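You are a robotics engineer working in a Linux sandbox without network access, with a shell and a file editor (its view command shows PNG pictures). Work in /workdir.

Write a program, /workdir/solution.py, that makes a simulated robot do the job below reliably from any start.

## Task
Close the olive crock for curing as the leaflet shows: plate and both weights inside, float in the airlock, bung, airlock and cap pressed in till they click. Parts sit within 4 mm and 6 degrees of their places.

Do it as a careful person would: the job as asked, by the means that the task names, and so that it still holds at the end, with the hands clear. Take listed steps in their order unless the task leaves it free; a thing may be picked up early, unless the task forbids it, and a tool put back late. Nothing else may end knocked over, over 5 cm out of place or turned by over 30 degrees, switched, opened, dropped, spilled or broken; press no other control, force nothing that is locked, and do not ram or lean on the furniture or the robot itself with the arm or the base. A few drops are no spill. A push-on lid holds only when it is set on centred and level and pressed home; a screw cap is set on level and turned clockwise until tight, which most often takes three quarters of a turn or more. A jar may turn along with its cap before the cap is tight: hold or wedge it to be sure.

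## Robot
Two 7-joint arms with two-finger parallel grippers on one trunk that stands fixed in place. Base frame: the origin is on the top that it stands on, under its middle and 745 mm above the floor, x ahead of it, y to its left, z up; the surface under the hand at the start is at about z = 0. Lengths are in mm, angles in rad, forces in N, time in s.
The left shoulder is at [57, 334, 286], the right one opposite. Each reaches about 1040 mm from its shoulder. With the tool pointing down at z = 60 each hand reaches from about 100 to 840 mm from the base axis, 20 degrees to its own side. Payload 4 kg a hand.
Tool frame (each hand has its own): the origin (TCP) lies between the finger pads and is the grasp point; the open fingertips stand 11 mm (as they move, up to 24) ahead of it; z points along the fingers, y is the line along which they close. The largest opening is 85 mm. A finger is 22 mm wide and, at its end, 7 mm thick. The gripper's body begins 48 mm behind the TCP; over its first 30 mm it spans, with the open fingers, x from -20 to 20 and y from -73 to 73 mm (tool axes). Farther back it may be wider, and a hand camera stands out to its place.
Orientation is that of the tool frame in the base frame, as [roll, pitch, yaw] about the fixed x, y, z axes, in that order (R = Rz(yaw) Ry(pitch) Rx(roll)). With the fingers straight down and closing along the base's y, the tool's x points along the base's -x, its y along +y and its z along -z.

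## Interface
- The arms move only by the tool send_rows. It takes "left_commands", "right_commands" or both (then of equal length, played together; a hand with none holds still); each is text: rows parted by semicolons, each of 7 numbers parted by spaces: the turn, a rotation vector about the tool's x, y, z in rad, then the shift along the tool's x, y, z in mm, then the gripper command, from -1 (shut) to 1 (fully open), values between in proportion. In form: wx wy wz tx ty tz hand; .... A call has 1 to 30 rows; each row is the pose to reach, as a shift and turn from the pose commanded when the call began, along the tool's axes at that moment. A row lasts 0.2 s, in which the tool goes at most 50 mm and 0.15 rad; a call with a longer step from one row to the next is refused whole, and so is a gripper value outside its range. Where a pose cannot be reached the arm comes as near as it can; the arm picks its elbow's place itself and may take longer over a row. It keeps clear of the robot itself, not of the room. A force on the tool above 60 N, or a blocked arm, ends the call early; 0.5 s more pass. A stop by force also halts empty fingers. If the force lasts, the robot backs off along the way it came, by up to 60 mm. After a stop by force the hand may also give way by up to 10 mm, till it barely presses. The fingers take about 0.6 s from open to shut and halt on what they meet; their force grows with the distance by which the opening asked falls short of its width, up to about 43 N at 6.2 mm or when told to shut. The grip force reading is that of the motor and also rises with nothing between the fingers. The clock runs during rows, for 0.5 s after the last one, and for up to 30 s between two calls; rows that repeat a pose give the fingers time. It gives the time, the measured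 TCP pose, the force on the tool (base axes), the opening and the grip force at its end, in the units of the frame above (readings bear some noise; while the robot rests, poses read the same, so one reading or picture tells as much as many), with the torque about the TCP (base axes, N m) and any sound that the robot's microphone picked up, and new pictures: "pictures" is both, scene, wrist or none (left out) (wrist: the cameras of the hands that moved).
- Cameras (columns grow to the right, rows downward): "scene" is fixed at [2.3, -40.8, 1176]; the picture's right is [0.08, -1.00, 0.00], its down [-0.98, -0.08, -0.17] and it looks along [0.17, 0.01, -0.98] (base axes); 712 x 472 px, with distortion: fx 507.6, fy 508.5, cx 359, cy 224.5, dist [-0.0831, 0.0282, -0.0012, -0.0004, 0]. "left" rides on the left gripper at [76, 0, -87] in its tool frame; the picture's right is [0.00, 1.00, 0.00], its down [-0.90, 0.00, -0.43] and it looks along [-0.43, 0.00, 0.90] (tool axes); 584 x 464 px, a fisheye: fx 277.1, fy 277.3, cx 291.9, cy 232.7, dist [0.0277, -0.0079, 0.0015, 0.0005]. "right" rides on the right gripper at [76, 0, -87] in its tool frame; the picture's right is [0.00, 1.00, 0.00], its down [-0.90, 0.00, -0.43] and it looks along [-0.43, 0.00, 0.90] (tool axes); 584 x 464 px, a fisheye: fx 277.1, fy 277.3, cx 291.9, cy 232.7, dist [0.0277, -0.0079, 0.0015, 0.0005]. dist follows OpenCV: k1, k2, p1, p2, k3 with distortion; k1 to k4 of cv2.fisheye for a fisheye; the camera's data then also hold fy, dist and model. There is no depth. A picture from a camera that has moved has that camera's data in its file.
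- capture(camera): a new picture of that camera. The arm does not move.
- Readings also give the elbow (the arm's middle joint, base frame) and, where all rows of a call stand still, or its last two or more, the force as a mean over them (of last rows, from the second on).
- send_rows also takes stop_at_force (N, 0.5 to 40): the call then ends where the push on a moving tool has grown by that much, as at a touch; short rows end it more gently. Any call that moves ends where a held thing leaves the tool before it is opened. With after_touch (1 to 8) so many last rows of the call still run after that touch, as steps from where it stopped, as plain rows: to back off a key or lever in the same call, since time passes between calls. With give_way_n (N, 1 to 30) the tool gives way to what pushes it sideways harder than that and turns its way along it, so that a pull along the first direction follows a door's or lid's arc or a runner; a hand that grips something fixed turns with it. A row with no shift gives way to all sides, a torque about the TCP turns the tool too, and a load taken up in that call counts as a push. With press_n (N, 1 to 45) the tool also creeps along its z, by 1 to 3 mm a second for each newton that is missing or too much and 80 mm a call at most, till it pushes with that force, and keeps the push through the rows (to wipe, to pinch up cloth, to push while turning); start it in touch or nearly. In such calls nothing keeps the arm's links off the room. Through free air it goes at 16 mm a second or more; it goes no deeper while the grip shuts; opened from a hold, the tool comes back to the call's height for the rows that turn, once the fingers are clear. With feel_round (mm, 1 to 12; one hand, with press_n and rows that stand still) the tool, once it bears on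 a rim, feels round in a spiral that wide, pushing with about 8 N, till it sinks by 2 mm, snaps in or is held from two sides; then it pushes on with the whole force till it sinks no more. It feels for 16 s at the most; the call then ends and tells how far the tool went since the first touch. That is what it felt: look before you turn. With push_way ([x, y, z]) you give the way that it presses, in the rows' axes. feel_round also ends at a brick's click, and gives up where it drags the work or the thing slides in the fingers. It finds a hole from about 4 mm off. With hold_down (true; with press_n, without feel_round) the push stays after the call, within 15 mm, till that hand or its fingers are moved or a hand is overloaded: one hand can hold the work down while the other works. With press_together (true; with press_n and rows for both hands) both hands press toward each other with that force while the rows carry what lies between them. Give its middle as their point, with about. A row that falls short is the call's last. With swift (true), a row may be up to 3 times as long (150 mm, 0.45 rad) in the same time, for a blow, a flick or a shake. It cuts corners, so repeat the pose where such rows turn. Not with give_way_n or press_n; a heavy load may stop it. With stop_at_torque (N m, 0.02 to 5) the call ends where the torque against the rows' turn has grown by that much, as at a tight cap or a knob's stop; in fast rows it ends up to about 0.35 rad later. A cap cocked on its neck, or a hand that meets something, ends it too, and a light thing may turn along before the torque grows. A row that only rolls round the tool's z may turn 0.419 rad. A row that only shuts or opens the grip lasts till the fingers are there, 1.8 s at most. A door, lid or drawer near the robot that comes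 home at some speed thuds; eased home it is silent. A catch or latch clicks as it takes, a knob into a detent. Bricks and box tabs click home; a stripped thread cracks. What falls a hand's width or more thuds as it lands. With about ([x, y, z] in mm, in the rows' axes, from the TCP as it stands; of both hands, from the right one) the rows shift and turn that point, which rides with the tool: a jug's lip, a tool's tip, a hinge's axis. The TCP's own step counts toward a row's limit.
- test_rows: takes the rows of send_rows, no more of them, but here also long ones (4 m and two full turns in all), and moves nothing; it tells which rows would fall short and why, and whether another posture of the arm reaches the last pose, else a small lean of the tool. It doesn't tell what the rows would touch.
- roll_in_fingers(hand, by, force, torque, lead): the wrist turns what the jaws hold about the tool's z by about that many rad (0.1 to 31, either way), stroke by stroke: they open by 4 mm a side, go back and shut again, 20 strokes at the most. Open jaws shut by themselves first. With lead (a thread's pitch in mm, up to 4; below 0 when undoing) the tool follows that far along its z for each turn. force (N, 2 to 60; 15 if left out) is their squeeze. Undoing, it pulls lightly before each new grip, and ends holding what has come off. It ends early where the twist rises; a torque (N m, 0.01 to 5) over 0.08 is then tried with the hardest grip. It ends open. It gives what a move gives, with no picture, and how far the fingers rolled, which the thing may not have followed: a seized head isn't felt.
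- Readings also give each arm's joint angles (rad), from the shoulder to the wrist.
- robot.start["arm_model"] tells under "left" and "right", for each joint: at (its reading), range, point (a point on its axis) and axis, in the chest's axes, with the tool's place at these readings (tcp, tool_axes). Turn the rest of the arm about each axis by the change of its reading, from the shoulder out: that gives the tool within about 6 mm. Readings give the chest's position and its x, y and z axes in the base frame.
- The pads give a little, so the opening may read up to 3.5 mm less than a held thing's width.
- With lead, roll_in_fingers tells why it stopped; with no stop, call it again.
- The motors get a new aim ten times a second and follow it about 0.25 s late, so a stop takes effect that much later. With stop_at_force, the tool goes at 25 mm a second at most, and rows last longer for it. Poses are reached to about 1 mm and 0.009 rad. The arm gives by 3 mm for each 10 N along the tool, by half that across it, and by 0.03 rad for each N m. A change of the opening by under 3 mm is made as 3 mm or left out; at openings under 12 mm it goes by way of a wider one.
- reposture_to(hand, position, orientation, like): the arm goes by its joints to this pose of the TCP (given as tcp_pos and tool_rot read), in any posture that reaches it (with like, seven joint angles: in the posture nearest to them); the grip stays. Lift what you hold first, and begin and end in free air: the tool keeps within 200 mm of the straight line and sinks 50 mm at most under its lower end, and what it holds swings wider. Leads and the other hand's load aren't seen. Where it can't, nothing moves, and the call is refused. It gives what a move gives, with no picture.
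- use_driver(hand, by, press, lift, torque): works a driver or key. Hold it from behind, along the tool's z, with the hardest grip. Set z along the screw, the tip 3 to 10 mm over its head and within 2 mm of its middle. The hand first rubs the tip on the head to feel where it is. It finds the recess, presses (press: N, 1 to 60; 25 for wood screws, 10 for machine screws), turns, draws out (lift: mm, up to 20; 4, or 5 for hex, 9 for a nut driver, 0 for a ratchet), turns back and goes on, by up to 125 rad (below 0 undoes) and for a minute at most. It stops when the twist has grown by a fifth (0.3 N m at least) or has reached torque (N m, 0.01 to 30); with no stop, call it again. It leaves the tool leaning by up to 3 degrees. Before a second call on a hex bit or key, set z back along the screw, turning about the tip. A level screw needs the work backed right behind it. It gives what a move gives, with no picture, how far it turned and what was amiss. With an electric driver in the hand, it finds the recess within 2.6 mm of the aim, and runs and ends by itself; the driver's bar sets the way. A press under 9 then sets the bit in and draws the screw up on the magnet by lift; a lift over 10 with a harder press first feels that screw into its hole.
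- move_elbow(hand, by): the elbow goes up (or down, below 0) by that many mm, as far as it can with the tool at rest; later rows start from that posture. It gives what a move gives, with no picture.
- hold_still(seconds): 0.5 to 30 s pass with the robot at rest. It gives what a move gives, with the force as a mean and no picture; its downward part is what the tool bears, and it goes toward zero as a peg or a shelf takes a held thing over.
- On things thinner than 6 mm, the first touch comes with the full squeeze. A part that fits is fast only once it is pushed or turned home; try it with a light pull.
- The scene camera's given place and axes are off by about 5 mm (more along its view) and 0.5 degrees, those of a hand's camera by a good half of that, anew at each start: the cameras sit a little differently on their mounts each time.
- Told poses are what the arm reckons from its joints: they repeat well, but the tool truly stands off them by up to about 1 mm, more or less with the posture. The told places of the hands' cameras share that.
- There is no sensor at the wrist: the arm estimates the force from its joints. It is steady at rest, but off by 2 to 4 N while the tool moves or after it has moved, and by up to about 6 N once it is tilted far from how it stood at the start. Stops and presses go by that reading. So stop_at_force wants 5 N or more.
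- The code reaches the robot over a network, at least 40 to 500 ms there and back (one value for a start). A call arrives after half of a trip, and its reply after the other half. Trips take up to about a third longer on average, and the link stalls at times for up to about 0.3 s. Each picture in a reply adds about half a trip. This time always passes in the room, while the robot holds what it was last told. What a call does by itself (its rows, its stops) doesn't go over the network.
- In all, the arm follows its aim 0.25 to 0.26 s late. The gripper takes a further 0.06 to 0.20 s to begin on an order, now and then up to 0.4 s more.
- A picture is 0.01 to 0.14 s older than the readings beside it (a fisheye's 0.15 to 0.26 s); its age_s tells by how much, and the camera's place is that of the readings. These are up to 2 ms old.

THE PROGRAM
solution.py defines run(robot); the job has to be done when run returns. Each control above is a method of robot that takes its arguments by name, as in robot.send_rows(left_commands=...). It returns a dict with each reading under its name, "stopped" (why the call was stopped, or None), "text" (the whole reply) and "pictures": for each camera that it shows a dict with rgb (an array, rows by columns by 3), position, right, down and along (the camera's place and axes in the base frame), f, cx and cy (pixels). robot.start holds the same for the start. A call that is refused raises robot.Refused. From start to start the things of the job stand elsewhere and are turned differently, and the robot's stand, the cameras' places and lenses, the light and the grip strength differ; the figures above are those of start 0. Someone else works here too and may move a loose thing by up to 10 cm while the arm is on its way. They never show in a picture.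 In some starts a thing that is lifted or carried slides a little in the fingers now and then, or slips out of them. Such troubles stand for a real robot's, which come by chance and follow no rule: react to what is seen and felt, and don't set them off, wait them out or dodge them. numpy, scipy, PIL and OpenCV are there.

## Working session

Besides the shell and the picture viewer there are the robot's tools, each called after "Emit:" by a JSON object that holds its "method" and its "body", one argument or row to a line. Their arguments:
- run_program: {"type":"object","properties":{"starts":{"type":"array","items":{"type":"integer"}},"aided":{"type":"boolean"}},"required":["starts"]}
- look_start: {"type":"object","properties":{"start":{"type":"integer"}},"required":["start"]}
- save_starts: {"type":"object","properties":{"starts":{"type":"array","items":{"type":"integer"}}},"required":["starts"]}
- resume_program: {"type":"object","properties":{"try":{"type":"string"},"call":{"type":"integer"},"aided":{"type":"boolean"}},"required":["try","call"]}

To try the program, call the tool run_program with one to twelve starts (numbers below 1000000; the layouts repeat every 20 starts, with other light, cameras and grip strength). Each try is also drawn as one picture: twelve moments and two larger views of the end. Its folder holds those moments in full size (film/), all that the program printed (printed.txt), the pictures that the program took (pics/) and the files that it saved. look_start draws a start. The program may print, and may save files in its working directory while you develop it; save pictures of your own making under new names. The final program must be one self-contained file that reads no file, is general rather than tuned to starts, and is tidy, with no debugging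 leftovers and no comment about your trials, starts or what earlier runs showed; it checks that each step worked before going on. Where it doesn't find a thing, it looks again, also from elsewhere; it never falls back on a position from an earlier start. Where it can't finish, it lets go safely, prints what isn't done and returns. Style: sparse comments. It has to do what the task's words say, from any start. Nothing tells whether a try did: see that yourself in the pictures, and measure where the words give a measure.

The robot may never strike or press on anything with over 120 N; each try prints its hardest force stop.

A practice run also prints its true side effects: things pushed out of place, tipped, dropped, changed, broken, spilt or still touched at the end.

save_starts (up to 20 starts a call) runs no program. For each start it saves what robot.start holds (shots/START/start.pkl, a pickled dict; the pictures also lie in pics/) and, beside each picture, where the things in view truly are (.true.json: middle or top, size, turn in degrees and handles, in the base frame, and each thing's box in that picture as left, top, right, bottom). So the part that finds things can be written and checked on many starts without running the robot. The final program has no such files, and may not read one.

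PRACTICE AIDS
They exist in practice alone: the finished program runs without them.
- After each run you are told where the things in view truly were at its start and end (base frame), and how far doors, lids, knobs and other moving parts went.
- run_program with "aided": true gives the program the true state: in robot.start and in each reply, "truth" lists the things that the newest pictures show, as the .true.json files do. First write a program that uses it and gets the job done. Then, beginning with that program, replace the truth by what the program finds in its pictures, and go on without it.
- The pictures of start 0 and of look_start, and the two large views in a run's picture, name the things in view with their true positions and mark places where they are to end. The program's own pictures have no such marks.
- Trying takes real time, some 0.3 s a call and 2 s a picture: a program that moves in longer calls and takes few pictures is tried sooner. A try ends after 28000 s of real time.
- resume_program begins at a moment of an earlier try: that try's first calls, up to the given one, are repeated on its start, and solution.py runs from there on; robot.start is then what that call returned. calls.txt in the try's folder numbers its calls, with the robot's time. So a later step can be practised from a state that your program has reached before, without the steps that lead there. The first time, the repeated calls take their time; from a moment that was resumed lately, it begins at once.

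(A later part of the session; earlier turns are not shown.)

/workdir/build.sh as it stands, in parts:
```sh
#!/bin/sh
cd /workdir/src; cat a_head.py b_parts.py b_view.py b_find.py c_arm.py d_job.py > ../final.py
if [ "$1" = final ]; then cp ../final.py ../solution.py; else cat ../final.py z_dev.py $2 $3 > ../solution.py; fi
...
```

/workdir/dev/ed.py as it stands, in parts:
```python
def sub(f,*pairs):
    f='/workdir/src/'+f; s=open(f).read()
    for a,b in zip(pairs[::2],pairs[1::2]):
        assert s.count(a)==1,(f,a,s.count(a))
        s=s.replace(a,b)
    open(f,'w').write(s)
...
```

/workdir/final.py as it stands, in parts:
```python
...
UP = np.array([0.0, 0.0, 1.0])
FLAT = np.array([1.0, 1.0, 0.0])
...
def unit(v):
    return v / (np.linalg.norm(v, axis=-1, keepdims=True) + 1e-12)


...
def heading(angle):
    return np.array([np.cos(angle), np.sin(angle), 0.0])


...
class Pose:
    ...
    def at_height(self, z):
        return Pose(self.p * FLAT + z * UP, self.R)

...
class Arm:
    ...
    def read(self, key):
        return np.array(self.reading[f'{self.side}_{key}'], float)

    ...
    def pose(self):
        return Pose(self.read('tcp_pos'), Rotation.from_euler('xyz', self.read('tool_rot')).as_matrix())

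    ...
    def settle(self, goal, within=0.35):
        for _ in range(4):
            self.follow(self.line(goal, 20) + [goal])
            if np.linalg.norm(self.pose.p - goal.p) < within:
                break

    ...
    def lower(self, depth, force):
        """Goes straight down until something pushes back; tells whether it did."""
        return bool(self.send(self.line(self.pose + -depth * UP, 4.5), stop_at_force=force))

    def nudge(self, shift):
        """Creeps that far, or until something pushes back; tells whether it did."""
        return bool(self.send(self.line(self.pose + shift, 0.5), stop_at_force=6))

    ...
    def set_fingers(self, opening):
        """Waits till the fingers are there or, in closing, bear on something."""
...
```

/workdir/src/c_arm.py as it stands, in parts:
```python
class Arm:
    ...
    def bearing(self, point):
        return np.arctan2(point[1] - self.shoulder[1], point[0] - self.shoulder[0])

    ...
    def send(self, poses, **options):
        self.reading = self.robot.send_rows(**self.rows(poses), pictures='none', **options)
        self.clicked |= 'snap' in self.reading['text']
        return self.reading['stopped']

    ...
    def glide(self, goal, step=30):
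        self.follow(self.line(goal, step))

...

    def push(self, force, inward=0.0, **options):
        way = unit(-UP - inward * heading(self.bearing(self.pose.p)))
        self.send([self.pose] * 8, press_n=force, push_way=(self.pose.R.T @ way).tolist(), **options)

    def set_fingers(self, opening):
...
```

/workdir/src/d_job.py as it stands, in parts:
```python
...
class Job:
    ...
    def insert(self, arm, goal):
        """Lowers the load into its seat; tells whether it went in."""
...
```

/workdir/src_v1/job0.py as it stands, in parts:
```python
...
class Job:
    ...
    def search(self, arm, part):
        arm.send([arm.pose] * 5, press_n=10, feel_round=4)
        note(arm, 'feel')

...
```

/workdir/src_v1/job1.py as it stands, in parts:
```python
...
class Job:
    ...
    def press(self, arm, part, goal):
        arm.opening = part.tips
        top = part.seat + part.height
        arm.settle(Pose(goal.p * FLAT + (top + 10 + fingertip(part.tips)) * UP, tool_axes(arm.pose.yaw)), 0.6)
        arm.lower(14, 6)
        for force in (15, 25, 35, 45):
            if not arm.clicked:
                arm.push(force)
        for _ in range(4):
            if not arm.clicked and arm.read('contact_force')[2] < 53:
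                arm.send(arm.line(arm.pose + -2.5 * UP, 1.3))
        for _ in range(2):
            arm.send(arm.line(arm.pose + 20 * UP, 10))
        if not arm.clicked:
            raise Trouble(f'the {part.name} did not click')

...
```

```bash
cd /workdir && cat src/d_job.py
```

```text
@dataclass(eq=False)
class Thing:
    part: Part
    pose: Pose
    quality: float = 1
    doubtful: bool = False  # it may have toppled and hasn't had a close look yet
    view: View = None       # the picture in which it was measured in its seat
    rest: Pose = None       # where it is to be laid down for a better grasp
    bumps: tuple = ()       # closing lines with which the fingers came down on something
    tries: int = 0          # how often the hand has gone for it
    balks: int = 0          # how often it has not gone in with this grasp

    @property
    def middle(self):
        return self.part.middle(self.pose)

    def overlaps(self, other):
        reach = max(28 if thing.part is WEIGHT else thing.part.radius for thing in (self, other))
        return np.linalg.norm((self.middle - other.middle)[:2]) < reach


def hand_spheres(gap):
    side = [(0, s * (gap / 2 + 8), 0, 14) for s in (-1, 1)] + [(0, s * (gap / 4 + 34), -45, 20) for s in (-1, 1)]
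    back = [(0, 0, -85, 42), (0, 0, -140, 48), (0, 0, -210, 50), (0, 0, -290, 52), (76, 0, -95, 28), (55, 0, -170, 45)]
    return np.array(side + back, float)


def grasp_of(part, R, hold, floors):
    """The tool with these axes, aimed at that height of the part, as deep as the floors (normal, level) allow."""
    depth = min((hold * up[2] - level - 11 * abs(up @ R[:, 0])) / -(up @ R[:, 2]) for up, level in floors)
    return Pose(hold * UP + (min(depth, 14) - fingertip(part.width)) * R[:, 2], R)


YAWS = np.radians(np.arange(0, 360, 15))
STEEP = np.radians(57)
STATIONS = ((300, 290, np.pi), (230, 220, 2.0), (380, 300, np.pi), (230, 220, -2.0), (300, 40, np.pi))
STEPS = (((PLATE, CROCK), (WEIGHT, PLATE), (WEIGHT, PLATE)),
         ((LID, CROCK), (BUNG, LID), (AIRLOCK, BUNG), (FLOAT, AIRLOCK), (CAP, AIRLOCK)))
ATTEMPTS = 12


class Job:
    def __init__(self, robot):
        self.arms = Arm(robot, 'left'), Arm(robot, 'right')
        self.troubles = Trouble, robot.Refused
        self.loose, self.fitted, self.dismissed = [], [], []
        self.stations = cycle(STATIONS)
        self.spare = None   # a free, flat spot
        self.fallen = None  # what has slipped out over the crock

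    @property
    def top(self):
        return max([CROCK.height] + [thing.part.seat + thing.part.height for thing in self.fitted])

    @property
    def clear(self):
        return self.top + 100

    def park(self, arm):
        side = np.sign(arm.shoulder[1])
        aside = max([310] + [280 + side * thing.pose.p[1] for thing in self.fitted[:1]])
        arm.travel(Pose([270, side * aside, 370], tool_axes(np.pi)), self.clear)

    def look_at(self, arm, point, height, twist=None, back=55):
        R = tool_axes(arm.bearing(point) + (twist or arm.easy_twist))
        goal = Pose(point * FLAT + height * UP - back * R[:, 0], R)
        arm.rise(height)
        arm.swing(goal)
        arm.settle(goal, 3)
        return arm.look()

    def known(self, part):
        return next((thing for thing in self.loose if thing.part is part), None)

    def dismiss(self, thing):
        self.loose.remove(thing)
        self.dismissed.append(thing)

    def scan(self, view, parts, centre, reach):
        """Adds the best matches to the loose things: none that overlap, and no more than the job has."""
        things = list(self.loose)
        for part in parts:
            tilts = part.tilts if self.fitted else (0,)
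            things += [Thing(part, pose, quality, len(tilts) > 1) for tilt in tilts
                       for quality, pose in find(view, part, rest_poses(part, view.camera.p, tilt), centre, reach)
                       if quality > (part.quality if pose.p[0] < 520 else 0.75) and pose.p[0] > -15
                       and all(pose.apart(Pose(arm.shoulder)) > 55 + part.radius for arm in self.arms)]
        self.loose = []
        for thing in sorted(things, key=lambda thing: 0.3 * sum(map(thing.overlaps, self.dismissed)) - thing.quality):
            others = self.loose + self.fitted
            wanted = sum(other.part is thing.part for other in others) < thing.part.count
            if wanted and not any(map(thing.overlaps, others)):
                self.loose.append(thing)
                self.arms[0].edge = max(self.arms[0].edge, thing.pose.p[1] + 150)

    def survey(self, arm, parts, x, aside, yaw):
        y = aside * np.sign(arm.shoulder[1])
        arm.travel(Pose([x, y, 360], tool_axes(yaw)), self.clear)
        self.scan(arm.look(), parts, [300, y], 380)

    def salvage(self, arm):
        """Looks from three sides whether what has slipped out lies on the crock or in it."""
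        part, at = self.fallen.part, self.fitted[0].pose.p
        views = [self.look_at(arm, at, self.top + 110, twist) for twist in (1.6, 3.1, 4.7)]
        for view, thing in product(views, self.fitted):
            if thing.part is part:
                view.hide(part, thing.pose)
        if part.topples:
            groups = [[pose + 118 * UP for pose in rest_poses(part, at, tilt)] for tilt in part.tilts]
            groups.append([upright(at + part.seat * UP)])
        else:
            tips = [0 * UP] + [angle * heading(yaw) for angle in (0.22, 0.45, 0.68) for yaw in YAWS[::3]]
            groups = [[Pose(at + level * UP, turn(tip + yaw * UP) @ self.fallen.pose.R) for tip in tips
                       for yaw in ((0, -0.15, 0.15) if part.period else (0,))] for level in range(part.seat, 125, 13)]
        pose = identify(views, part, groups, at, 80, (min(part.seat, 120) - 7, self.top + 10))
        if credible(views, part, pose):
            self.loose.insert(0, Thing(part, pose))
        else:
            self.fallen = None

    def seek(self, arm, part):
        if self.known(part) and self.known(part).tries > 2:
            self.dismiss(self.known(part))
        if self.fallen and not any(map(self.fitted[0].overlaps, self.loose)):
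            self.salvage(arm)
        for _ in STATIONS:
            if not self.known(part):
                self.survey(arm, [part], *next(self.stations))
        if not self.known(part):
            raise Trouble(f'the {part.name} is not to be seen')
        return self.known(part)

    def lose(self, arm, thing):
        self.dismiss(thing)
        self.scan(self.look_at(arm, thing.middle, self.clear + 20), [thing.part], thing.middle, 130)
        raise Trouble(f'the {thing.part.name} is not where it was')

    def confirm(self, arm, thing, reach):
        """Takes a picture and updates the thing's pose; if it has gone, looks for it nearby."""
        view = arm.look()
        pose = relocate(view, thing.part, thing.pose, reach) or fit(thing.part, [view], thing.pose, (1, 1, 1, 0, 0, 0))
        if view.agreement(thing.part, pose) < CREDIBLE:
            self.lose(arm, thing)
        thing.pose = pose
        return view

    def calibrate(self, arm, part):
        """Finds how the camera sits on its mount from four views of a large part."""
        thing, views, seeds = self.seek(arm, part), [], []
        for height, twist, back in ((250, 1.57, 65), (130, 1.57, 0), (130, 4.71, 0), (250, 4.71, 65)):
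            views.append(self.look_at(arm, thing.pose.p, height, twist, back))
            guesses = [relocate(views[-1], part, thing.pose + rise * UP, 25, 4) for rise in (-7, 0, 7)]
            if not any(guesses):
                self.lose(arm, thing)
            seeds.append(max(filter(None, guesses), key=lambda pose: views[-1].agreement(part, pose)))
        guess = Pose(np.mean([seed.p for seed in seeds], 0) * FLAT + part.stands * UP, seeds[1].R)
        pose = fit(part, views, guess, (5, 5, 0, 0, 0, 0.1 * bool(part.period)),
                   mount_spread=(3, 3, 4, 0.006, 0.006, 0.006), reaches=(3, 4, 3, 2, 2), seeds=seeds)
        if min(view.agreement(part, pose) for view in views) < 0.6:
            thing.pose = seeds[-1].at_height(part.stands)
            raise Trouble(f'the views of the {part.name} disagree')
        arm.mount, thing.pose, self.spare = views[0].mount, pose, pose.p

    def follow_crock(self, arm, base):
        """Measures a fitted thing from high above; the crock and all that is in it have moved along with it."""
        view = self.look_at(arm, base.pose.p, self.top + 130)
        if arm.load:
            view.hide(arm.load.part, view.tool @ arm.held)
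        pose = relocate(view, base.part, base.pose, 25, 0) or relocate(view, base.part, base.pose, 120, 0, 0.5)
        if pose is None:
            raise Trouble(f'the {base.part.name} is not to be seen')
        move = pose @ base.pose.inverse()
        for thing in self.fitted:
            thing.pose, thing.view = move @ thing.pose, view

    def clearance(self, tool, gap, target):
        """The hand's distance from the table, the robot, the other things, the leaflet and the room at the left."""
        spheres = hand_spheres(gap)
        centres = tool.place(spheres[:, :3])
        posts = [(*arm.shoulder[:2], 62, 350) for arm in self.arms] + [(20, 0, 58, 120)]
        posts += [(*thing.middle[:2], thing.part.radius, thing.middle[2] + thing.part.height / 2)
                  for thing in self.loose + self.fitted
                  if not thing.overlaps(target) and (thing.part is not target.part or target in self.loose)]
        x, y, radius, top = np.array(posts).T
        aside = np.hypot(centres[:, :1] - x, centres[:, 1:2] - y) - radius
        room = np.hypot(np.maximum(aside, 0), np.maximum(centres[:, 2:] - top, 0)).min(1)
        leaflet = (centres - [500, 0, 0]) @ unit(np.array([-1, 0, 0.7]))
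        walls = np.min([centres[:, 2] - 5, leaflet, self.arms[0].edge - centres[:, 1]], 0)
        return min((room - spheres[:, 3]).min(), (walls - spheres[:, 3])[2:].min())

    def examine(self, arm, thing):
        """Finds out how a disturbed thing lies, from close views of its ends."""
        views, way = [], -heading(arm.bearing(thing.middle))
        arm.opening = 85
        for _ in range(3):
            lying = thing.part.swivels(thing.pose)
            axis = unit(thing.pose.R[:, 2] * FLAT) if lying else np.cross(way, UP)
            way = axis if axis @ way < 0 else -axis
            tools = [Pose(thing.middle, tool_axes(yaw, lean)) @ Pose([0, 0, -60])
                     for yaw in YAWS for lean in np.arange(-0.7, 0.71, 0.1)]
            slope = 0.45 if lying and views else 1
            tools.sort(key=lambda tool: -unit(tool.place(arm.lens.p) - thing.middle) @ (way + slope * UP))
            tool = next((tool for tool in tools if self.clearance(tool, 85, thing) > 15 and arm.reaches(tool)), None)
            if tool:
                with suppress(Trouble):     # a picture from nearby will do
                    arm.travel(tool, self.clear)
                views.append(arm.look())
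                groups = [rest_poses(thing.part, thing.middle, tilt) for tilt in thing.part.tilts]
                thing.pose = identify(views, thing.part, groups, thing.middle, 20, (-3, 10)) or thing.pose
        if not credible(views, thing.part, thing.pose):
            self.dismiss(thing)
            raise Trouble(f'the {thing.part.name} is not where it seemed to be')
        thing.doubtful = False

    def grasps(self, arm, thing, laying=False):
        """The tool's poses in the part's frame that are within reach, the most upright and free first.
        They suit the way to its seat or, with laying, putting it down on its side."""
        part, up, options = thing.part, thing.pose.R[2], []
        below = lambda up: (up, part.lowest(up) + 2.5)
        along = 0 if part.period else np.arctan2(up[1], up[0])
        for yaw in (along, along + np.pi) if part.swivels(thing.pose) else YAWS:
            for lean in np.radians(np.arange(-180, 180, 4)):
                R = tool_axes(yaw, lean)
                later = -unit(R[:, 2] * FLAT) if laying else UP
                tilt = np.arccos(np.clip(min(-up @ R[:, 2], -later @ R[:, 2]), -1, 1))
                if tilt > STEEP:
                    continue
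                grasp = (grasp_of(part, R, part.waist, [below(up), below(later)]) if laying else
                         grasp_of(part, R, part.hold, [below(up), (UP, part.floor)]))
                tool = thing.pose @ grasp
                room = self.clearance(tool, part.width + part.play, thing)
                if room > 2 or up[2] > 0.9:
                    cost = 10 * tilt + 0.6 * max(0, 20 - room) + 0.3 * abs(abs(arm.twist(tool) - np.pi) - 1.4)
                    cost += 0.02 * max(0, tool.place(arm.lens.p)[0] - 440)
                    cost += sum(5 * (np.linalg.norm(turn_between(missed, tool.R)) < 0.5) for missed in arm.missed)
                    options.append((cost + sum(5 * (line @ tool.R[:, 1]) ** 2 for line in thing.bumps), grasp))
        return (grasp for _, grasp in sorted(options, key=lambda option: option[0])
                if arm.reaches(thing.pose @ grasp, thing.pose @ grasp + 100 * UP))

    def admits(self, arm, part, goal, grasp):
        tool = goal @ grasp
        return self.clearance(tool, part.width + part.play, Thing(part, goal)) > 5 and arm.reaches(tool, tool + 60 * UP)

    def plan(self, arm, thing, seats):
        """Chooses a grasp. Where none lets a toppled part go to its seat, it gets a place to be laid down first."""
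        part, thing.rest = thing.part, None
        direct = lambda thing: next((grasp for grasp in self.grasps(arm, thing)
                                     if any(self.admits(arm, part, seat, grasp) for seat in seats)), None)
        grasp = direct(thing)
        if grasp:
            return grasp
        places = [rest_pose(part, self.spare + shift * heading(yaw), 90, yaw) for shift in (0, -35, 35) for yaw in YAWS]
        places = [(place, direct(Thing(part, place))) for place in places if 90 in part.tilts]
        room = lambda place, grasp: self.clearance(place @ grasp, part.width + part.play, Thing(part, place))
        places = sorted(((place, grasp) for place, grasp in places if grasp), key=lambda item: -room(*item))
        for grasp in self.grasps(arm, thing, True):
            for place, _ in places:
                thing.rest = place @ upright([0, 0, 0], -np.arctan2(grasp.R[1, 2], grasp.R[0, 2]))
                if self.admits(arm, part, thing.rest, grasp):
                    return grasp
        self.dismiss(thing)
        raise Trouble(f'the {part.name} is out of reach')

    def fetch(self, arm, thing, grasp):
        """Picks the thing up; where a finger has met something before, with less room and a shallower hold."""
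        part = thing.part
        thing.tries += 1
        play, leeway = (8, 12) if thing.bumps else (part.play, 2)
        arm.opening = part.width + play
        arm.travel(thing.pose @ grasp + 100 * UP, self.clear)
        views = [self.confirm(arm, thing, 25)]
        for start, end in ((90, 35), (35, 0)):
            expected = thing.pose
            arm.settle(expected @ grasp + start * UP, 1)
            blocked = arm.lower(start - end, 10)
            short = blocked * (arm.pose.p[2] - (expected @ grasp).p[2] - end)
            views.append(self.confirm(arm, thing, 12))
            sight = unit(thing.middle - views[-1].camera.p)
            if np.linalg.norm(np.cross(thing.pose.p - expected.p, sight)) > 4:
                raise Trouble(f'the {part.name} has shifted')
            if short > (2 if end else leeway):
                thing.bumps += (arm.pose.R[:, 1],)
                raise Trouble(f'the fingers did not get round the {part.name}')
            thing.pose = fit(part, views[-2:], thing.pose, (2, 2, 2, 0, 0, 0.05 * part.swivels(thing.pose)))
        arm.settle(thing.pose @ grasp + (short + blocked) * UP, 0.6)
        arm.set_fingers(part.squeeze)
        if not arm.holds(part):
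            raise Trouble(f'the fingers missed the {part.name}')
        self.loose.remove(thing)
        arm.load, self.fallen = thing, None
        arm.taken = arm.held = Pose((arm.pose.inverse() @ thing.pose).p * [1, 0, 1], grasp.R.T)
        arm.glide(arm.pose + 30 * UP, 10)

    def track(self, arm):
        """Looks how the load sits in the fingers now."""
        view, part = arm.look(), arm.load.part
        if not arm.holds(part):
            raise Trouble(f'the {part.name} has slipped out')
        merit = lambda held: view.agreement(part, view.tool @ held) - 0.1 * (np.linalg.norm(held.p - arm.held.p) > 2)
        spread = 0.4, 0.5, 2, 0, 0, 0
        refine = lambda held: view.tool.inverse() @ fit(part, [view], view.tool @ held, spread, view.tool.R)
        slid = max((arm.taken + [0, 0, slide] for slide in range(-12, 22)), key=merit)
        held = max(refine(arm.held), refine(slid), key=merit)
        if merit(held) > 0.35:
            arm.held = held
        view.hide(part, view.tool @ arm.held)
        return view

    def sight(self, part, goal, held):
        """Where the camera sees the seat past the load."""
        tool = goal.at_height(self.top + 30) @ held.inverse()
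        camera = tool.place([76, 0, -87])
        angle = np.radians(-8 if part in (PLATE, LID) else 5)
        ray = tool.R @ [-np.sin(angle), 0, np.cos(angle)]
        return tool + (goal.p - camera - ray * (self.top - camera[2]) / ray[2]) * FLAT

    def seats(self, arm, part, base):
        """The poses in which the part counts as fitted."""
        centre = base.pose.at_height(part.seat)
        if part is WEIGHT:
            seats = [centre @ upright([0, 0, 0], yaw) @ Pose([0, 32, 0]) for yaw in (0, np.pi)]
            taken = [thing.pose for thing in self.fitted if thing.part is WEIGHT]
            return [seat for seat in seats if all(seat.apart(pose) > 20 for pose in taken)]
        yaws = (np.pi / 2, -np.pi / 2) if part is PLATE else YAWS
        return [upright(centre.p, arm.bearing(centre.p) + yaw) for yaw in yaws]

    def aim(self, arm, base):
        """Carries the load to just over its seat; gives the seat."""
        part, grasp = arm.load.part, arm.held.inverse()
        options = [seat for seat in self.seats(arm, part, base) if self.clearance(seat @ grasp, 85, base) > 5
                   and arm.reaches(seat @ grasp, self.sight(part, seat, arm.held))]
        if not options:
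            raise Trouble(f'the seat of the {part.name} is out of reach')
        goal = min(options, key=lambda seat: abs(arm.twist(seat @ grasp) - arm.easy_twist))
        sight = self.sight(part, goal, arm.held)
        arm.carry(sight)
        view, before = self.track(arm), base.pose
        for thing in self.fitted:
            if thing.part is WEIGHT and base.part is PLATE:
                view.hide(WEIGHT, thing.pose)
        seen = relocate(view, base.part, before, 20, 0, 0)
        if seen and seen.apart(before) < 4:
            base.pose = fit(base.part, [base.view, view], before, (2, 2, 0, 0, 0, 0))
        else:
            self.follow_crock(arm, base)
            if base.pose.apart(before) > 4:
                raise Trouble('the crock has moved')
            arm.carry(sight)
        goal = base.pose @ before.inverse() @ goal
        arm.glide((goal @ arm.held.inverse()).at_height(sight.p[2]), 20)
        for _ in range(2):
            arm.settle(goal.at_height(self.top + 9) @ arm.held.inverse(), 1)
            held = arm.held
            self.track(arm)
            if np.linalg.norm(arm.held.p - held.p) < 1.5:
                break
        arm.settle(goal.at_height(self.top + 3) @ arm.held.inverse())
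        return goal

    def insert(self, arm, goal):
        """Lowers the load into its seat; tells whether it went in."""
        part = arm.load.part
        offset = lambda: (arm.pose @ arm.held).p - goal.p
        seated = lambda: offset()[2] < (5 if part.tips else 3.5)
        if part is FLOAT:   # the fingers don't fit into the airlock, so the float sinks the rest of the way
            arm.lower(arm.lowest - self.top - 1.5, 7)
            return seated() or arm.lowest < self.top + 3.5
        arm.lower(offset()[2] + 10, 7)
        if abs(offset()[2]) > 3.5:
            self.track(arm)
        if not seated() and part is not WEIGHT:
            arm.push(10, feel_round=3)
            self.track(arm)
        return seated()

    def centre(self, arm, goal):
        """The lid has play: it is centred by feel and, as the pushes shift it, drawn back with the cap."""
        crock, axis = self.fitted[0], lambda: (arm.pose @ arm.held).p * FLAT
        central, drift = arm.pose + (crock.pose.p - axis()), goal.p * FLAT - crock.pose.p
        if arm.load.part is LID:
            arm.feel_middle(central)
            crock.pose = Pose(axis(), crock.pose.R)
        elif 1 < np.linalg.norm(drift) < 5:
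            arm.settle(arm.pose + 1.5 * UP, 0.5)
            arm.nudge((central.p - arm.pose.p) * FLAT - 1.5 * unit(drift))   # the cap has some play too
            arm.settle(central, 0.5)
        else:
            return goal
        return Pose(crock.pose.p + goal.p[2] * UP, goal.R)

    def release(self, arm):
        part = arm.load.part
        arm.set_fingers(part.width + part.play)
        arm.load = None
        arm.glide(arm.pose + 40 * UP, 12)

    def press(self, arm, part, goal):
        """Pushes with the fingertips, side by side as seen from the shoulder, harder and harder till it clicks."""
        arm.opening = part.tips
        over = Pose(goal.p + (part.height + 10 + fingertip(part.tips)) * UP, tool_axes(arm.bearing(goal.p) + np.pi))
        arm.swing(over + 8 * UP)
        arm.settle(over, 0.6)
        arm.lower(14, 6)
        for force in (15, 25, 35, 45):
            if not arm.clicked:
                arm.push(force, 0.12)   # the loaded arm yields outward, which would drag the lid along
        for _ in range(4):
            if not arm.clicked and arm.read('contact_force')[2] < 53:
                arm.send(arm.line(arm.pose + -2.5 * UP, 1.3))
        for _ in range(2):
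            arm.send(arm.line(arm.pose + 20 * UP, 10))

    def inspect(self, arm, part, goal):
        """Looks at the part in its seat, if need be from two sides; one that sits badly counts as loose again."""
        first, seen = arm.twist(arm.pose), None
        for twist in (first, first + (1.5 if first < np.pi else -1.5)):
            view = self.look_at(arm, self.fitted[0].pose.p, max(self.top, part.seat + part.height) + 80, twist)
            pose = relocate(view, part, goal, 15, 0)
            if pose and pose.apart(goal) < 3 and abs(wrap(pose.yaw - goal.yaw)) < 0.07:
                return Thing(part, pose, view=view)
            seen = pose or seen
        if arm.clicked or seen and part is FLOAT:   # held by its seat, so it is the lid that has slid a little
            return Thing(part, seen or goal, view=view)
        if seen:
            self.loose.insert(0, Thing(part, seen))
        raise Trouble(f'the {part.name} is not in its place')

    def place(self, arm, part, base):
        if arm.load is None:
            thing = self.seek(arm, part)
            if part is FLOAT and thing.pose.apart(base.pose) < 6:   # it has dropped into its seat
                self.loose.remove(thing)
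                self.fitted.append(thing)
                self.fallen = None
                return
            if thing.doubtful:
                self.examine(arm, thing)
            self.fetch(arm, thing, self.plan(arm, thing, self.seats(arm, part, base)))
        if arm.load.rest or arm.load.balks > 1:
            self.set_down(arm, arm.load.rest or arm.load.pose)
            raise Trouble(f'the {part.name} had to be put down for a better grasp')
        goal = self.aim(arm, base)
        arm.clicked = False
        if not self.insert(arm, goal):
            arm.load.balks += 1
            raise Trouble(f'the {part.name} did not go in')
        if part in (LID, CAP):
            goal = self.centre(arm, goal)
        self.release(arm)
        for _ in range(3):
            if part.tips:
                self.press(arm, part, goal)
            thing = self.inspect(arm, part, goal)
            if arm.clicked or not part.tips:
                self.fitted.append(thing)
                return
        self.loose.insert(0, thing)
        raise Trouble(f'the {part.name} did not click')

    def recover(self, arm):
        if arm.load and not arm.holds(arm.load.part):
            if arm.pose.apart(self.fitted[0].pose) < 170:
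                self.fallen = Thing(arm.load.part, arm.pose @ arm.held)
            arm.load = None
        if arm.load is None and arm.opening < arm.gap + 3:
            arm.set_fingers(min(arm.gap + 15, 85))
        arm.rise(self.clear)

    def persist(self, arm, step, *arguments):
        for attempt in range(ATTEMPTS):
            try:
                if attempt:
                    self.recover(arm)
                return step(arm, *arguments)
            except self.troubles as trouble:
                print(f'Trying again: {trouble}')
        raise Trouble('too many attempts')

    def set_down(self, arm, rest):
        tool = rest @ arm.held.inverse()
        arm.carry(tool.at_height(max(160, arm.pose.p[2])))
        arm.settle(tool + 20 * UP, 1)
        arm.lower(30, 6)
        part, pose = arm.load.part, arm.pose @ arm.held
        if arm.load.balks and part in CUPS and part.swivels(pose):   # its two ends may have been mixed up
            pose = swivelled(part, pose, np.pi)
        self.loose.insert(0, Thing(part, pose))
        self.release(arm)

    def withdraw(self, arm):
        self.recover(arm)
        if arm.load:
            self.set_down(arm, arm.load.pose)
        self.park(arm)

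    def assemble(self):
        station = next(self.stations)
        for arm in reversed(self.arms):
            self.persist(arm, self.survey, (OPEN_CROCK, LID, PLATE, WEIGHT, CAP, FLOAT, AIRLOCK, BUNG), *station)
        found = self.persist(self.arms[0], self.seek, OPEN_CROCK)
        self.loose.remove(found)
        self.fitted.append(Thing(CROCK, found.pose.at_height(0)))
        for steps in STEPS:
            first = self.known(steps[0][0])
            arm, other = self.arms if first is None or first.pose.p[1] > 0 else self.arms[::-1]
            self.persist(other, self.park)
            self.persist(arm, self.calibrate, steps[0][0])
            self.persist(arm, self.follow_crock, self.fitted[0])
            for part, base in steps:
                self.persist(arm, self.place, part, next(thing for thing in self.fitted if thing.part is base))


def run(robot):
    job = Job(robot)
    try:
        job.assemble()
    except Trouble:
        parts = [part.name for steps in STEPS for part, _ in steps]
        print('Not fitted:', ', '.join(parts[len(job.fitted[1:]):]))
    for arm in job.arms:
        with suppress(Trouble):
            job.persist(arm, job.withdraw)
```

```bash
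cd /workdir && cat src/x_bung.py; echo ------; cat src/z_dev.py; echo ------; cat src/x_feel.py; echo ------; cat dev/b1.py; echo -----; cat dev/ed.py; ls runs | tail -50
```

```text
def run(robot):
    arm = Arm.__new__(Arm)
    arm.robot, arm.side, arm.reading, arm.clicked, arm.opening = robot, 'right', robot.start, False, 26
    arm.shoulder = np.array([57, -334, 286.])

    def state(tag):
        t = {t['name']: t for t in robot.capture(camera='right')['truth']}
        print(tag, arm.pose.p.round(1), arm.read('contact_force'), arm.gap, arm.clicked, [(t[n]['centre'], t[n]['tilt']) for n in ('rubber bung', 'crock lid') if n in t])
    state('start')
    for force in (12, 16):
        arm.push(force, 0.12)
        state(f'push {force}')
    arm.set_fingers(52)
    state('open')
------


import inspect as _inspect, json as _json, sys as _sys, traceback as _tb
_LOG, _T = [], {'truth': None}
_NAME = {'crock': 'olive crock', 'plate': 'pressing plate', 'weight': 'half-moon weight', 'lid': 'crock lid', 'bung': 'rubber bung', 'airlock': 'airlock body', 'float': 'airlock float', 'cap': 'airlock cap'}


def _true(part, near):
    ts = [t for t in _T['truth'] or [] if t['name'] == _NAME[part.name]]
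    if not ts:
        return ''
    mid = near.place([0, 2.6 * (part is WEIGHT), part.height / 2])
    t = min(ts, key=lambda t: np.linalg.norm(np.array(t['centre']) - mid))
    d = mid - [*t['centre'][:2], sum(t['foot_top_z']) / 2]
    return f"err={d.round(1).tolist()}" + (f" yaw={np.degrees(wrap((near.yaw - np.radians(t['yaw'])) * 2) / 2):.1f}" if part.period else '') + (f" TILT={t['tilt']}" if t['tilt'] > 1 else '')


def _look(self):
    reply = self.robot.capture(camera=self.side)
    picture = reply['pictures'][self.side]
    view = View(picture, self.mount, camera_of(picture) @ self.lens.inverse(), self.gap)
    stack = [f for f in _inspect.stack()[1:8] if not f.function.startswith('_')]
    part = next((f.frame.f_locals['part'].name for f in stack if 'part' in f.frame.f_locals), '')
    tag = '<'.join([f.function for f in stack if f.function != 'look_at'][:2])
    _T['truth'] = reply.get('truth')
    _LOG.append(dict(tag=tag + ' ' + part, side=self.side, p=view.tool.p.tolist(), R=view.tool.R.tolist(), gap=self.gap, truth=reply.get('truth'), clock=self.reading['clock'],
                     mount=[self.mount.p.tolist(), self.mount.R.tolist()], held=self.load and [self.held.p.tolist(), self.held.R.tolist()]))
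    _json.dump(_LOG, open('log.json', 'w'))
    view.number = len(_LOG) - 1
    return view


def _wrap(owner, name, after):
    inner = getattr(owner, name) if owner else globals()[name]

    def _outer(*a, **k):
        result = inner(*a, **k)
        after(result, *a, **k)
        return result
    setattr(owner, name, _outer) if owner else globals().__setitem__(name, _outer)


def _sent(stopped, arm, poses, **o):
    odd = [l[:140] for l in arm.reading['text'].split('\n') if not l.startswith(('clock', 'left_', 'right_', 'chest')) and 'joints allow' not in l]
    o.pop('push_way', None)
    if odd or o:
        print(f"  {arm.reading['clock']:6.1f} {arm.side} {o or ''} p={arm.pose.p.round(1).tolist()} F={arm.read('contact_force').tolist()} gap={arm.gap}", odd or '')


Arm.look = _look
_wrap(Arm, 'send', _sent)
_wrap(None, 'find', lambda r, view, part, poses, centre, reach, rise=3: (r or reach < 200 and reach != 20 or poses[0].p[2] > 50) and print(f"   find #{view.number} {part.name} t{np.degrees(poses[0].tilt):.0f} r{reach}:", '; '.join(f"{q:.2f} {p.p.round(1).tolist()} {_true(part, p)}" for q, p in r)))
_wrap(Job, 'calibrate', lambda r, job, arm, part: print('  mount', arm.side, arm.mount.p.round(2), np.degrees(turn_between(np.eye(3), arm.mount.R)).round(2)))
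_wrap(Job, 'plan', lambda g, job, arm, thing, goals: print(f"{arm.reading['clock']:6.1f} PLAN {thing.part.name} at {thing.pose.p.round().tolist()} tilt {np.degrees(thing.pose.tilt):.0f} lean {np.degrees(np.arctan2(g.R[2, 0], -g.R[2, 2])):.0f} relay {thing.rest is not None} twist {arm.twist(thing.pose @ g):.2f} room {job.clearance(thing.pose @ g, thing.part.width + thing.part.play, thing):.0f}"))
_wrap(Job, 'fetch', lambda r, job, arm, thing, grasp: print(f"   held {arm.held.p.round(1).tolist()} gap {arm.gap} from {arm.load.pose.p.round(1).tolist()} {_true(thing.part, arm.load.pose)}"))
_wrap(Job, 'track', lambda v, job, arm: print(f"   track #{v.number} {arm.held.p.round(1).tolist()} foot-seat {(arm.pose @ arm.held).p[2] - arm.load.part.seat:.1f} gap {arm.gap} {_true(arm.load.part, v.tool @ arm.held)}"))
_wrap(Job, 'inspect', lambda r, job, arm, part, goal: print(f"{arm.reading['clock']:6.1f} DONE {part.name} off {(r.pose.p - goal.p).round(1).tolist()}"))
_wrap(Job, 'insert', lambda r, job, arm, goal: print(f"   inserted {r} off {((arm.pose @ arm.held).p - goal.p).round(1).tolist()} foot-seat {(arm.pose @ arm.held).p[2] - arm.load.part.seat:.1f}"))
_wrap(None, 'identify', lambda r, views, part, *a: print('  identify', len(views), r and f"tilt {np.degrees(r.tilt):.0f} yaw {np.degrees(r.yaw):.0f} {[round(float(v.agreement(part, r)), 2) for v in views]} {r.p.round().tolist()} {_true(part, r)}" or [(t['centre'], t['tilt']) for t in _T['truth'] or [] if t['name'] == _NAME[part.name]]))
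_run = run


def run(robot):
    _sys.stdout = open('out.txt', 'w', buffering=1)
    try:
        _run(robot)
    except (Exception, SystemExit):
        _tb.print_exc(file=_sys.stdout)
    _sys.stdout = _sys.__stdout__
    print(''.join(l for l in open('out.txt') if not l.startswith(' ') and not l[:4].strip().replace('.', '').isdigit())[-500:])
------


STEPS = STEPS[1:]


def _rel(arm):
    arm.look()
    t = {x['name']: x for x in _T['truth'] or []}
    return [[int(v) for v in t[n]['centre']] + [t[n]['tilt']] for n in ('olive crock', 'crock lid', 'airlock float', 'airlock cap') if n in t]


_centre = Job.centre


def _c(self, arm, goal):
    print('  FEEL before', arm.load.part.name, (self.fitted[0].pose.p - (arm.pose @ arm.held).p).round(1)[:2], _rel(arm))
    g = _centre(self, arm, goal)
    print('  FEEL after ', (self.fitted[0].pose.p - (arm.pose @ arm.held).p).round(1)[:2], (g.p - goal.p).round(1), _rel(arm))
    return g


Job.centre = _c
_plan, _seen = Job.place, set()


def _doubt(self, arm, part, base):
    if part in (BUNG, FLOAT) and part not in _seen and self.known(part):
        _seen.add(part)
        self.known(part).doubtful = True
    return _plan(self, arm, part, base)


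Job.place = _doubt
------
from lib import *
rows=[]
for run in sorted(glob.glob('/workdir/runs/02[3-7]*')+glob.glob('/workdir/runs/03[79]*')):
    try: L=json.load(open(run+'/log.json'))
    except Exception: continue
    for name,base in (('bung','lid'),('airlock','bung'),('cap','airlock')):
        idx=[i for i,r in enumerate(L) if r['tag']=='track<aim '+name]
        if not idx: continue
        i=idx[0]
        while i+1 in idx: i+=1
        r=L[i]; T=tool(r)
        if T.R[2,2]>-.99: continue
        blocked=L[i+1]['tag'].startswith('track<insert')
        q=L[i+1] if blocked else r
        t={x['name']:x for x in q['truth']}
        if NAME[name] not in t or NAME[base] not in t: continue
        d=(np.array(t[NAME[name]]['centre'])-t[NAME[base]]['centre'])
        rows.append((name,blocked,(T.R.T@d)[:2],d[2],t[NAME[name]]['tilt'],run[-11:]))
for name in ('bung','airlock','cap'):
    for b in (False,True):
        a=np.array([r[2] for r in rows if r[0]==name and r[1]==b])
        if len(a): print(name,'blocked' if b else 'straight in',len(a),'mean',a.mean(0).round(2),'sd',a.std(0).round(2))
print([(r[2].round(1).tolist(),int(r[3]),r[4]) for r in rows if r[0]=='bung' and r[1]])
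-----
def sub(f,*pairs):
    f='/workdir/src/'+f; s=open(f).read()
    for a,b in zip(pairs[::2],pairs[1::2]):
        assert s.count(a)==1,(f,a,s.count(a))
        s=s.replace(a,b)
    open(f,'w').write(s)
def between(f,a,b,new):
    f='/workdir/src/'+f; s=open(f).read(); i=s.index(a); j=s.index(b,i) if b else len(s)
    open(f,'w').write(s[:i]+new+s[j:])
030_start107
030_start108
030_start109
031_start104
032_start110
032_start111
032_start112
032_start113
032_start114
032_start115
032_start116
032_start117
032_start118
032_start119
033_start118
034_start118
035_start130
035_start131
035_start132
035_start133
035_start134
035_start135
035_start136
035_start137
035_start138
035_start139
036_start72
036_start73
036_start77
037_start53
037_start55
037_start62
037_start73
037_start78
038_start104
038_start110
038_start113
038_start131
038_start132
038_start66
039_start104
039_start53
039_start62
039_start66
039_start73
039_start77
040_start53
041_start53
042_start82
043_start82
```

```bash
cd /workdir && cat > src/x_bung.py <<'EOF'

def run(robot):
    arm = Arm.__new__(Arm)
    arm.robot, arm.side, arm.reading, arm.clicked, arm.opening = robot, 'right', robot.start, False, 26
    arm.shoulder = np.array([57, -334, 286.])

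    def state(tag):
        t = {t['name']: t for t in robot.capture(camera='right')['truth']}
        print(tag, arm.pose.p.round(1), arm.read('contact_force'), arm.gap, arm.clicked, [(t[n]['centre'], t[n]['tilt']) for n in ('rubber bung', 'crock lid') if n in t])
    state('start')
    print(arm.pose.R[:, 0].round(2))
    start = arm.pose + 2 * UP
    offs = [np.array([1.3 * (i + j / 2), 1.13 * j, 0]) for i in range(-4, 5) for j in range(-2, 3)]
    offs = sorted(offs, key=lambda o: np.hypot(o[0], 1.5 * o[1]))[1:19]
    for o in offs:
        arm.settle(arm.pose.at_height(start.p[2]), 0.6)
        arm.settle(start + start.R @ o * FLAT, 0.3)
        hit = arm.nudge(-7 * UP)
        print(o.round(1), hit, (arm.pose.p - start.p).round(1), arm.read('contact_force'))
        if arm.pose.p[2] < start.p[2] - 4.5:
            break
    state('tapped')
    arm.lower(15, 7)
    state('lowered')
    arm.set_fingers(52)
    state('open')
EOF
cat final.py src/x_bung.py > solution.py
```

```text
(no output)
```

Emit:
{"method": "resume_program", "body": {
  "try": "039_start53",
  "call": 117,
  "aided": true
}}

```text
start 53: the program ran to its end; ended at 310 s after 94 calls; force stops 0; side effects: none; picture: runs/044_start53/film.png
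truly, at the start (base frame, mm): olive crock middle [341.0, -147.0, 58.0], turned -88.0 degrees; pressing plate middle [271.0, 270.0, 24.0], turned -63.0 degrees; half-moon weight middle [222.0, 128.0, 22.0], turned -93.0 degrees; half-moon weight middle [330.0, 122.0, 22.0], turned 87.0 degrees; crock lid middle [295.0, -403.0, 22.0], turned -90.0 degrees; airlock float middle [293.0, -553.0, 25.0], turned -90.0 degrees; rubber bung middle [222.0, -540.0, 19.0], turned 21.0 degrees; airlock body middle [390.0, -558.0, 38.0], turned -90.0 degrees; airlock cap middle [405.0, -470.0, 13.0], turned -90.0 degrees; olive crock leaflet middle [564.0, -115.0, 133.0], turned -90.0 degrees; airlock tray middle [305.0, -458.0, 11.0], turned -90.0 degrees
truly, at the end (base frame, mm): olive crock middle [341.0, -147.0, 58.0], turned -88.0 degrees; pressing plate middle [271.0, 270.0, 24.0], turned -63.0 degrees; half-moon weight middle [222.0, 128.0, 22.0], turned -93.0 degrees; half-moon weight middle [330.0, 122.0, 22.0], turned 87.0 degrees; crock lid middle [342.0, -148.0, 125.0], turned -42.0 degrees; airlock float middle [293.0, -553.0, 25.0], turned -90.0 degrees; rubber bung middle [341.0, -148.0, 145.0], turned 97.0 degrees; airlock body middle [390.0, -558.0, 38.0], turned -90.0 degrees; airlock cap middle [405.0, -470.0, 13.0], turned -90.0 degrees; balcony door left sash middle [239.0, 491.0, 362.0], slid to 0.0 (shut 0.0, open 600.0); olive crock leaflet middle [564.0, -115.0, 133.0], turned -90.0 degrees; airlock tray middle [305.0, -458.0, 11.0], turned -90.0 degrees; weights tray middle [287.0, 197.0, 6.0], turned -93.0 degrees
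truly, parts that move: balcony door left sash slides from 0 (shut) to 600 (open) mm: 0 at the start, 0 to 0 on the way, 0 at the end
start [ 343.3 -146.   174.3] [ 0.9 -1.9  1.2] 29.6 False [([343.0, -146.0, 153.0], 2), ([342.0, -148.0, 125.0], 0)]
[-0.31  0.95  0.  ]
[-1.3  0.   0. ] True [ 0.5 -1.5 -3. ] [-1.1 -0.1  0.6]
[1.3 0.  0. ] True [-0.2  0.9 -1.5] [-1.2 -1.   0.1]
[-0.6  1.1  0. ] True [ 0.7 -0.8 -2.6] [-1.2 -0.2  1.4]
[-0.6 -1.1  0. ] True [-1.  -1.1 -3.6] [-1.  -1.5  0.1]
[0.6 1.1 0. ] True [ 0.6  0.7 -1. ] [-1.  -1.4  1.2]
[ 0.6 -1.1  0. ] True [-0.7  0.2 -2.2] [ 0.3 -2.8 -0.5]
[-2.   1.1  0. ] True [ 2.1 -2.5 -1.5] [-1.3 -1.5  1.1]
[-2.  -1.1  0. ] True [-0.3 -2.6 -3.5] [-1.8  0.7  1.2]
[2.  1.1 0. ] True [ 0.5  2.  -0.6] [-0.7 -1.2 -0.3]
[ 2.  -1.1  0. ] True [-1.5  1.9 -0.8] [-0.2  0.5  1.7]
[-2.6  0.   0. ] True [ 0.5 -2.  -2.8] [-0.9  0.   0.1]
[2.6 0.  0. ] True [-1.3  2.8 -0.8] [-0.5 -0.9  2.1]
[0.  2.3 0. ] True [ 2.1  0.6 -0.7] [-1.7 -1.5  2. ]
[ 0.  -2.3  0. ] True [-2.1 -1.3 -3.3] [-0.7 -2.3  0.7]
[-1.3  2.3  0. ] True [ 2.7 -0.6 -0.6] [-1.1 -0.4  1.1]
[-1.3 -2.3  0. ] False [-1.9 -1.9 -6.5] [-0.2 -0.5  0.1]
tapped [ 341.4 -147.9  169.8] [-0.2 -0.5  0.1] 29.6 False [([341.0, -148.0, 149.0], 2), ([342.0, -148.0, 125.0], 0)]
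lowered [ 341.4 -147.8  165.8] [ 0.7 -1.8  1.2] 29.6 False [([341.0, -148.0, 145.0], 0), ([342.0, -148.0, 125.0], 0)]
open [ 341.3 -147.9  165.7] [ 0.3 -2.1  0.3] 51.5 False [([341.0, -148.0, 145.0], 0), ([342.0, -148.0, 125.0], 0)]
```

```bash
cd /workdir && python3 - <<'EOF'
import glob,re,collections
c=collections.Counter(); tilts=collections.defaultdict(list); ins=collections.Counter()
for f in sorted(glob.glob('runs/0[12]*/out.txt')+glob.glob('runs/03*/out.txt')):
    if int(f[5:8])<13: continue
    part=None; L=open(f).read().split('\n')
    for i,l in enumerate(L):
        m=re.search(r'PLAN (\w+)',l)
        if m: part=m.group(1)
        if 'inserted' in l: ins[part,l.split()[1]]+=1
        if 'feel_round' in l:
            c[part]+=1
            nxt=[x for x in L[i+1:i+3] if 'track' in x]
            m=nxt and re.search(r'TILT=(\d+)',nxt[0])
            pre=re.search(r'foot-seat (\S+)',L[i-1])
            post=nxt and re.search(r'foot-seat (\S+)',nxt[0])
            tilts[part].append((pre and pre.group(1), post and post.group(1), int(m.group(1)) if m else 0))
print(c); print(ins)
for k,v in tilts.items(): print(k,v)
EOF
```

```text
Counter({'bung': 35, 'cap': 10, 'lid': 7, 'airlock': 3, 'weight': 1})
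Counter({('weight', 'True'): 53, ('lid', 'True'): 38, ('bung', 'True'): 36, ('airlock', 'True'): 34, ('plate', 'True'): 33, ('float', 'True'): 32, ('cap', 'True'): 32, ('weight', 'foot-seat'): 6, ('lid', 'foot-seat'): 6, ('bung', 'foot-seat'): 5, ('float', 'False'): 5, ('airlock', 'foot-seat'): 4, ('plate', 'foot-seat'): 3, ('float', 'foot-seat'): 3, ('cap', 'foot-seat'): 3, ('lid', 'off'): 3, ('bung', 'off'): 2, ('airlock', 'off'): 2, ('float', 'off'): 1, ('cap', 'off'): 1, ('weight', 'False'): 1, ('cap', 'False'): 1})
weight [('10.2', '-12.9', 0)]
bung [('7.0', '1.7', 0), ('9.8', '1.4', 3), ('8.1', '1.2', 0), ('8.9', '2.5', 0), ('7.4', '-2.5', 0), ('9.9', '1.8', 0), ('9.7', '2.0', 0), ('9.6', '3.1', 0), ('11.6', '2.7', 5), ('8.4', '2.5', 0), ('6.7', '0.4', 17), ('7.7', '-3.1', 0), ('7.1', '0.5', 0), ('6.2', '-0.4', 0), ('9.9', '1.7', 0), ('7.6', '2.3', 0), ('8.1', '0.9', 2), ('7.3', '0.6', 0), ('8.6', '1.7', 0), ('9.2', '1.2', 0), ('8.2', '2.0', 0), ('8.3', '1.5', 0), ('5.4', '-1.0', 0), ('7.9', '2.7', 14), ('8.4', '2.1', 0), ('8.3', '1.9', 0), ('7.9', '0.8', 0), ('7.8', '0.6', 0), ('7.9', '0.2', 0), ('7.9', '1.9', 0), ('8.2', '1.2', 0), ('9.4', '3.7', 14), ('7.6', '1.3', 0), ('8.9', '2.2', 0), ('8.2', '1.5', 0)]
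airlock [('13.6', '2.1', 0), ('8.6', '0.3', 3), ('11.8', '2.1', 0)]
cap [('7.8', '0.1', 0), ('6.9', '0.2', 0), ('6.9', '0.9', 0), ('6.8', '0.4', 0), ('7.9', '-0.1', 0), ('9.2', '3.8', 5), ('7.4', '0.8', 0), ('6.9', '0.6', 0), ('8.6', '1.5', 0), ('8.8', '1.1', 0)]
lid [('8.8', '9.0', 0), ('8.4', '8.7', 0), ('9.8', '10.4', 0), ('10.6', '10.4', 2), ('11.8', '12.2', 5), ('13.5', '13.4', 5), ('13.6', '13.9', 5)]
```

```bash
cd /workdir && python3 - <<'EOF'
import sys; sys.path.insert(0,'dev')
from ed import *
sub('c_arm.py','''    def push(self, force, inward=0.0, **options):
        way = unit(-UP - inward * heading(self.bearing(self.pose.p)))
        self.send([self.pose] * 8, press_n=force, push_way=(self.pose.R.T @ way).tolist(), **options)
''','''    def tap_round(self, done):
        """Taps lightly round where the load was stopped, always next to the deepest tap, till it sinks in."""
        start, taps, aim = self.pose + 5 * UP, [], 0
        spots = [1.1 * (i * heading(0) + j * heading(np.pi / 3)) for i, j in product(range(-5, 6), repeat=2)]
        for _ in range(20):
            spots.sort(key=lambda spot: np.linalg.norm(spot - aim))
            spot = spots.pop(0)
            self.glide(self.pose.at_height(start.p[2]))
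            self.settle(start + spot)
            if not self.nudge(-14 * UP) or done():
                break
            taps.append(spot + self.pose.p[2] * UP)
            deepest = min(taps, key=lambda tap: tap[2])
            aim = (1.3 * deepest - 0.3 * np.mean(taps, 0)) * FLAT

    def push(self, force):
        """Presses down and a little inward, as the loaded arm yields outward."""
        way = unit(-UP - 0.12 * heading(self.bearing(self.pose.p)))
        self.send([self.pose] * 8, press_n=force, push_way=(self.pose.R.T @ way).tolist())
''')
sub('d_job.py','''            arm.push(10, feel_round=3)
''','''            arm.tap_round(seated)
            arm.lower(offset()[2] + 4, 6)
''','''                arm.push(force, 0.12)   # the loaded arm yields outward, which would drag the lid along
''','''                arm.push(force)
''','''        elif 1 < np.linalg.norm(drift) < 5:
''','''        elif 1.2 < np.linalg.norm(drift) < 5:
''','''- 1.5 * unit(drift))''','''- unit(drift))''')
EOF
./build.sh dev x_feel.py; grep -n "def insert" -A18 final.py
```

```text
991:    def insert(self, arm, goal):
992-        """Lowers the load into its seat; tells whether it went in."""
993-        part = arm.load.part
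994-        offset = lambda: (arm.pose @ arm.held).p - goal.p
995-        seated = lambda: offset()[2] < (5 if part.tips else 3.5)
996-        if part is FLOAT:   # the fingers don't fit into the airlock, so the float sinks the rest of the way
997-            arm.lower(arm.lowest - self.top - 1.5, 7)
998-            return seated() or arm.lowest < self.top + 3.5
999-        arm.lower(offset()[2] + 10, 7)
1000-        if abs(offset()[2]) > 3.5:
1001-            self.track(arm)
1002-        if not seated() and part is not WEIGHT:
1003-            arm.tap_round(seated)
1004-            arm.lower(offset()[2] + 4, 6)
1005-            self.track(arm)
1006-        return seated()
1007-
1008-    def centre(self, arm, goal):
1009-        """The lid has play: it is centred by feel and, as the pushes shift it, drawn back with the cap."""
```

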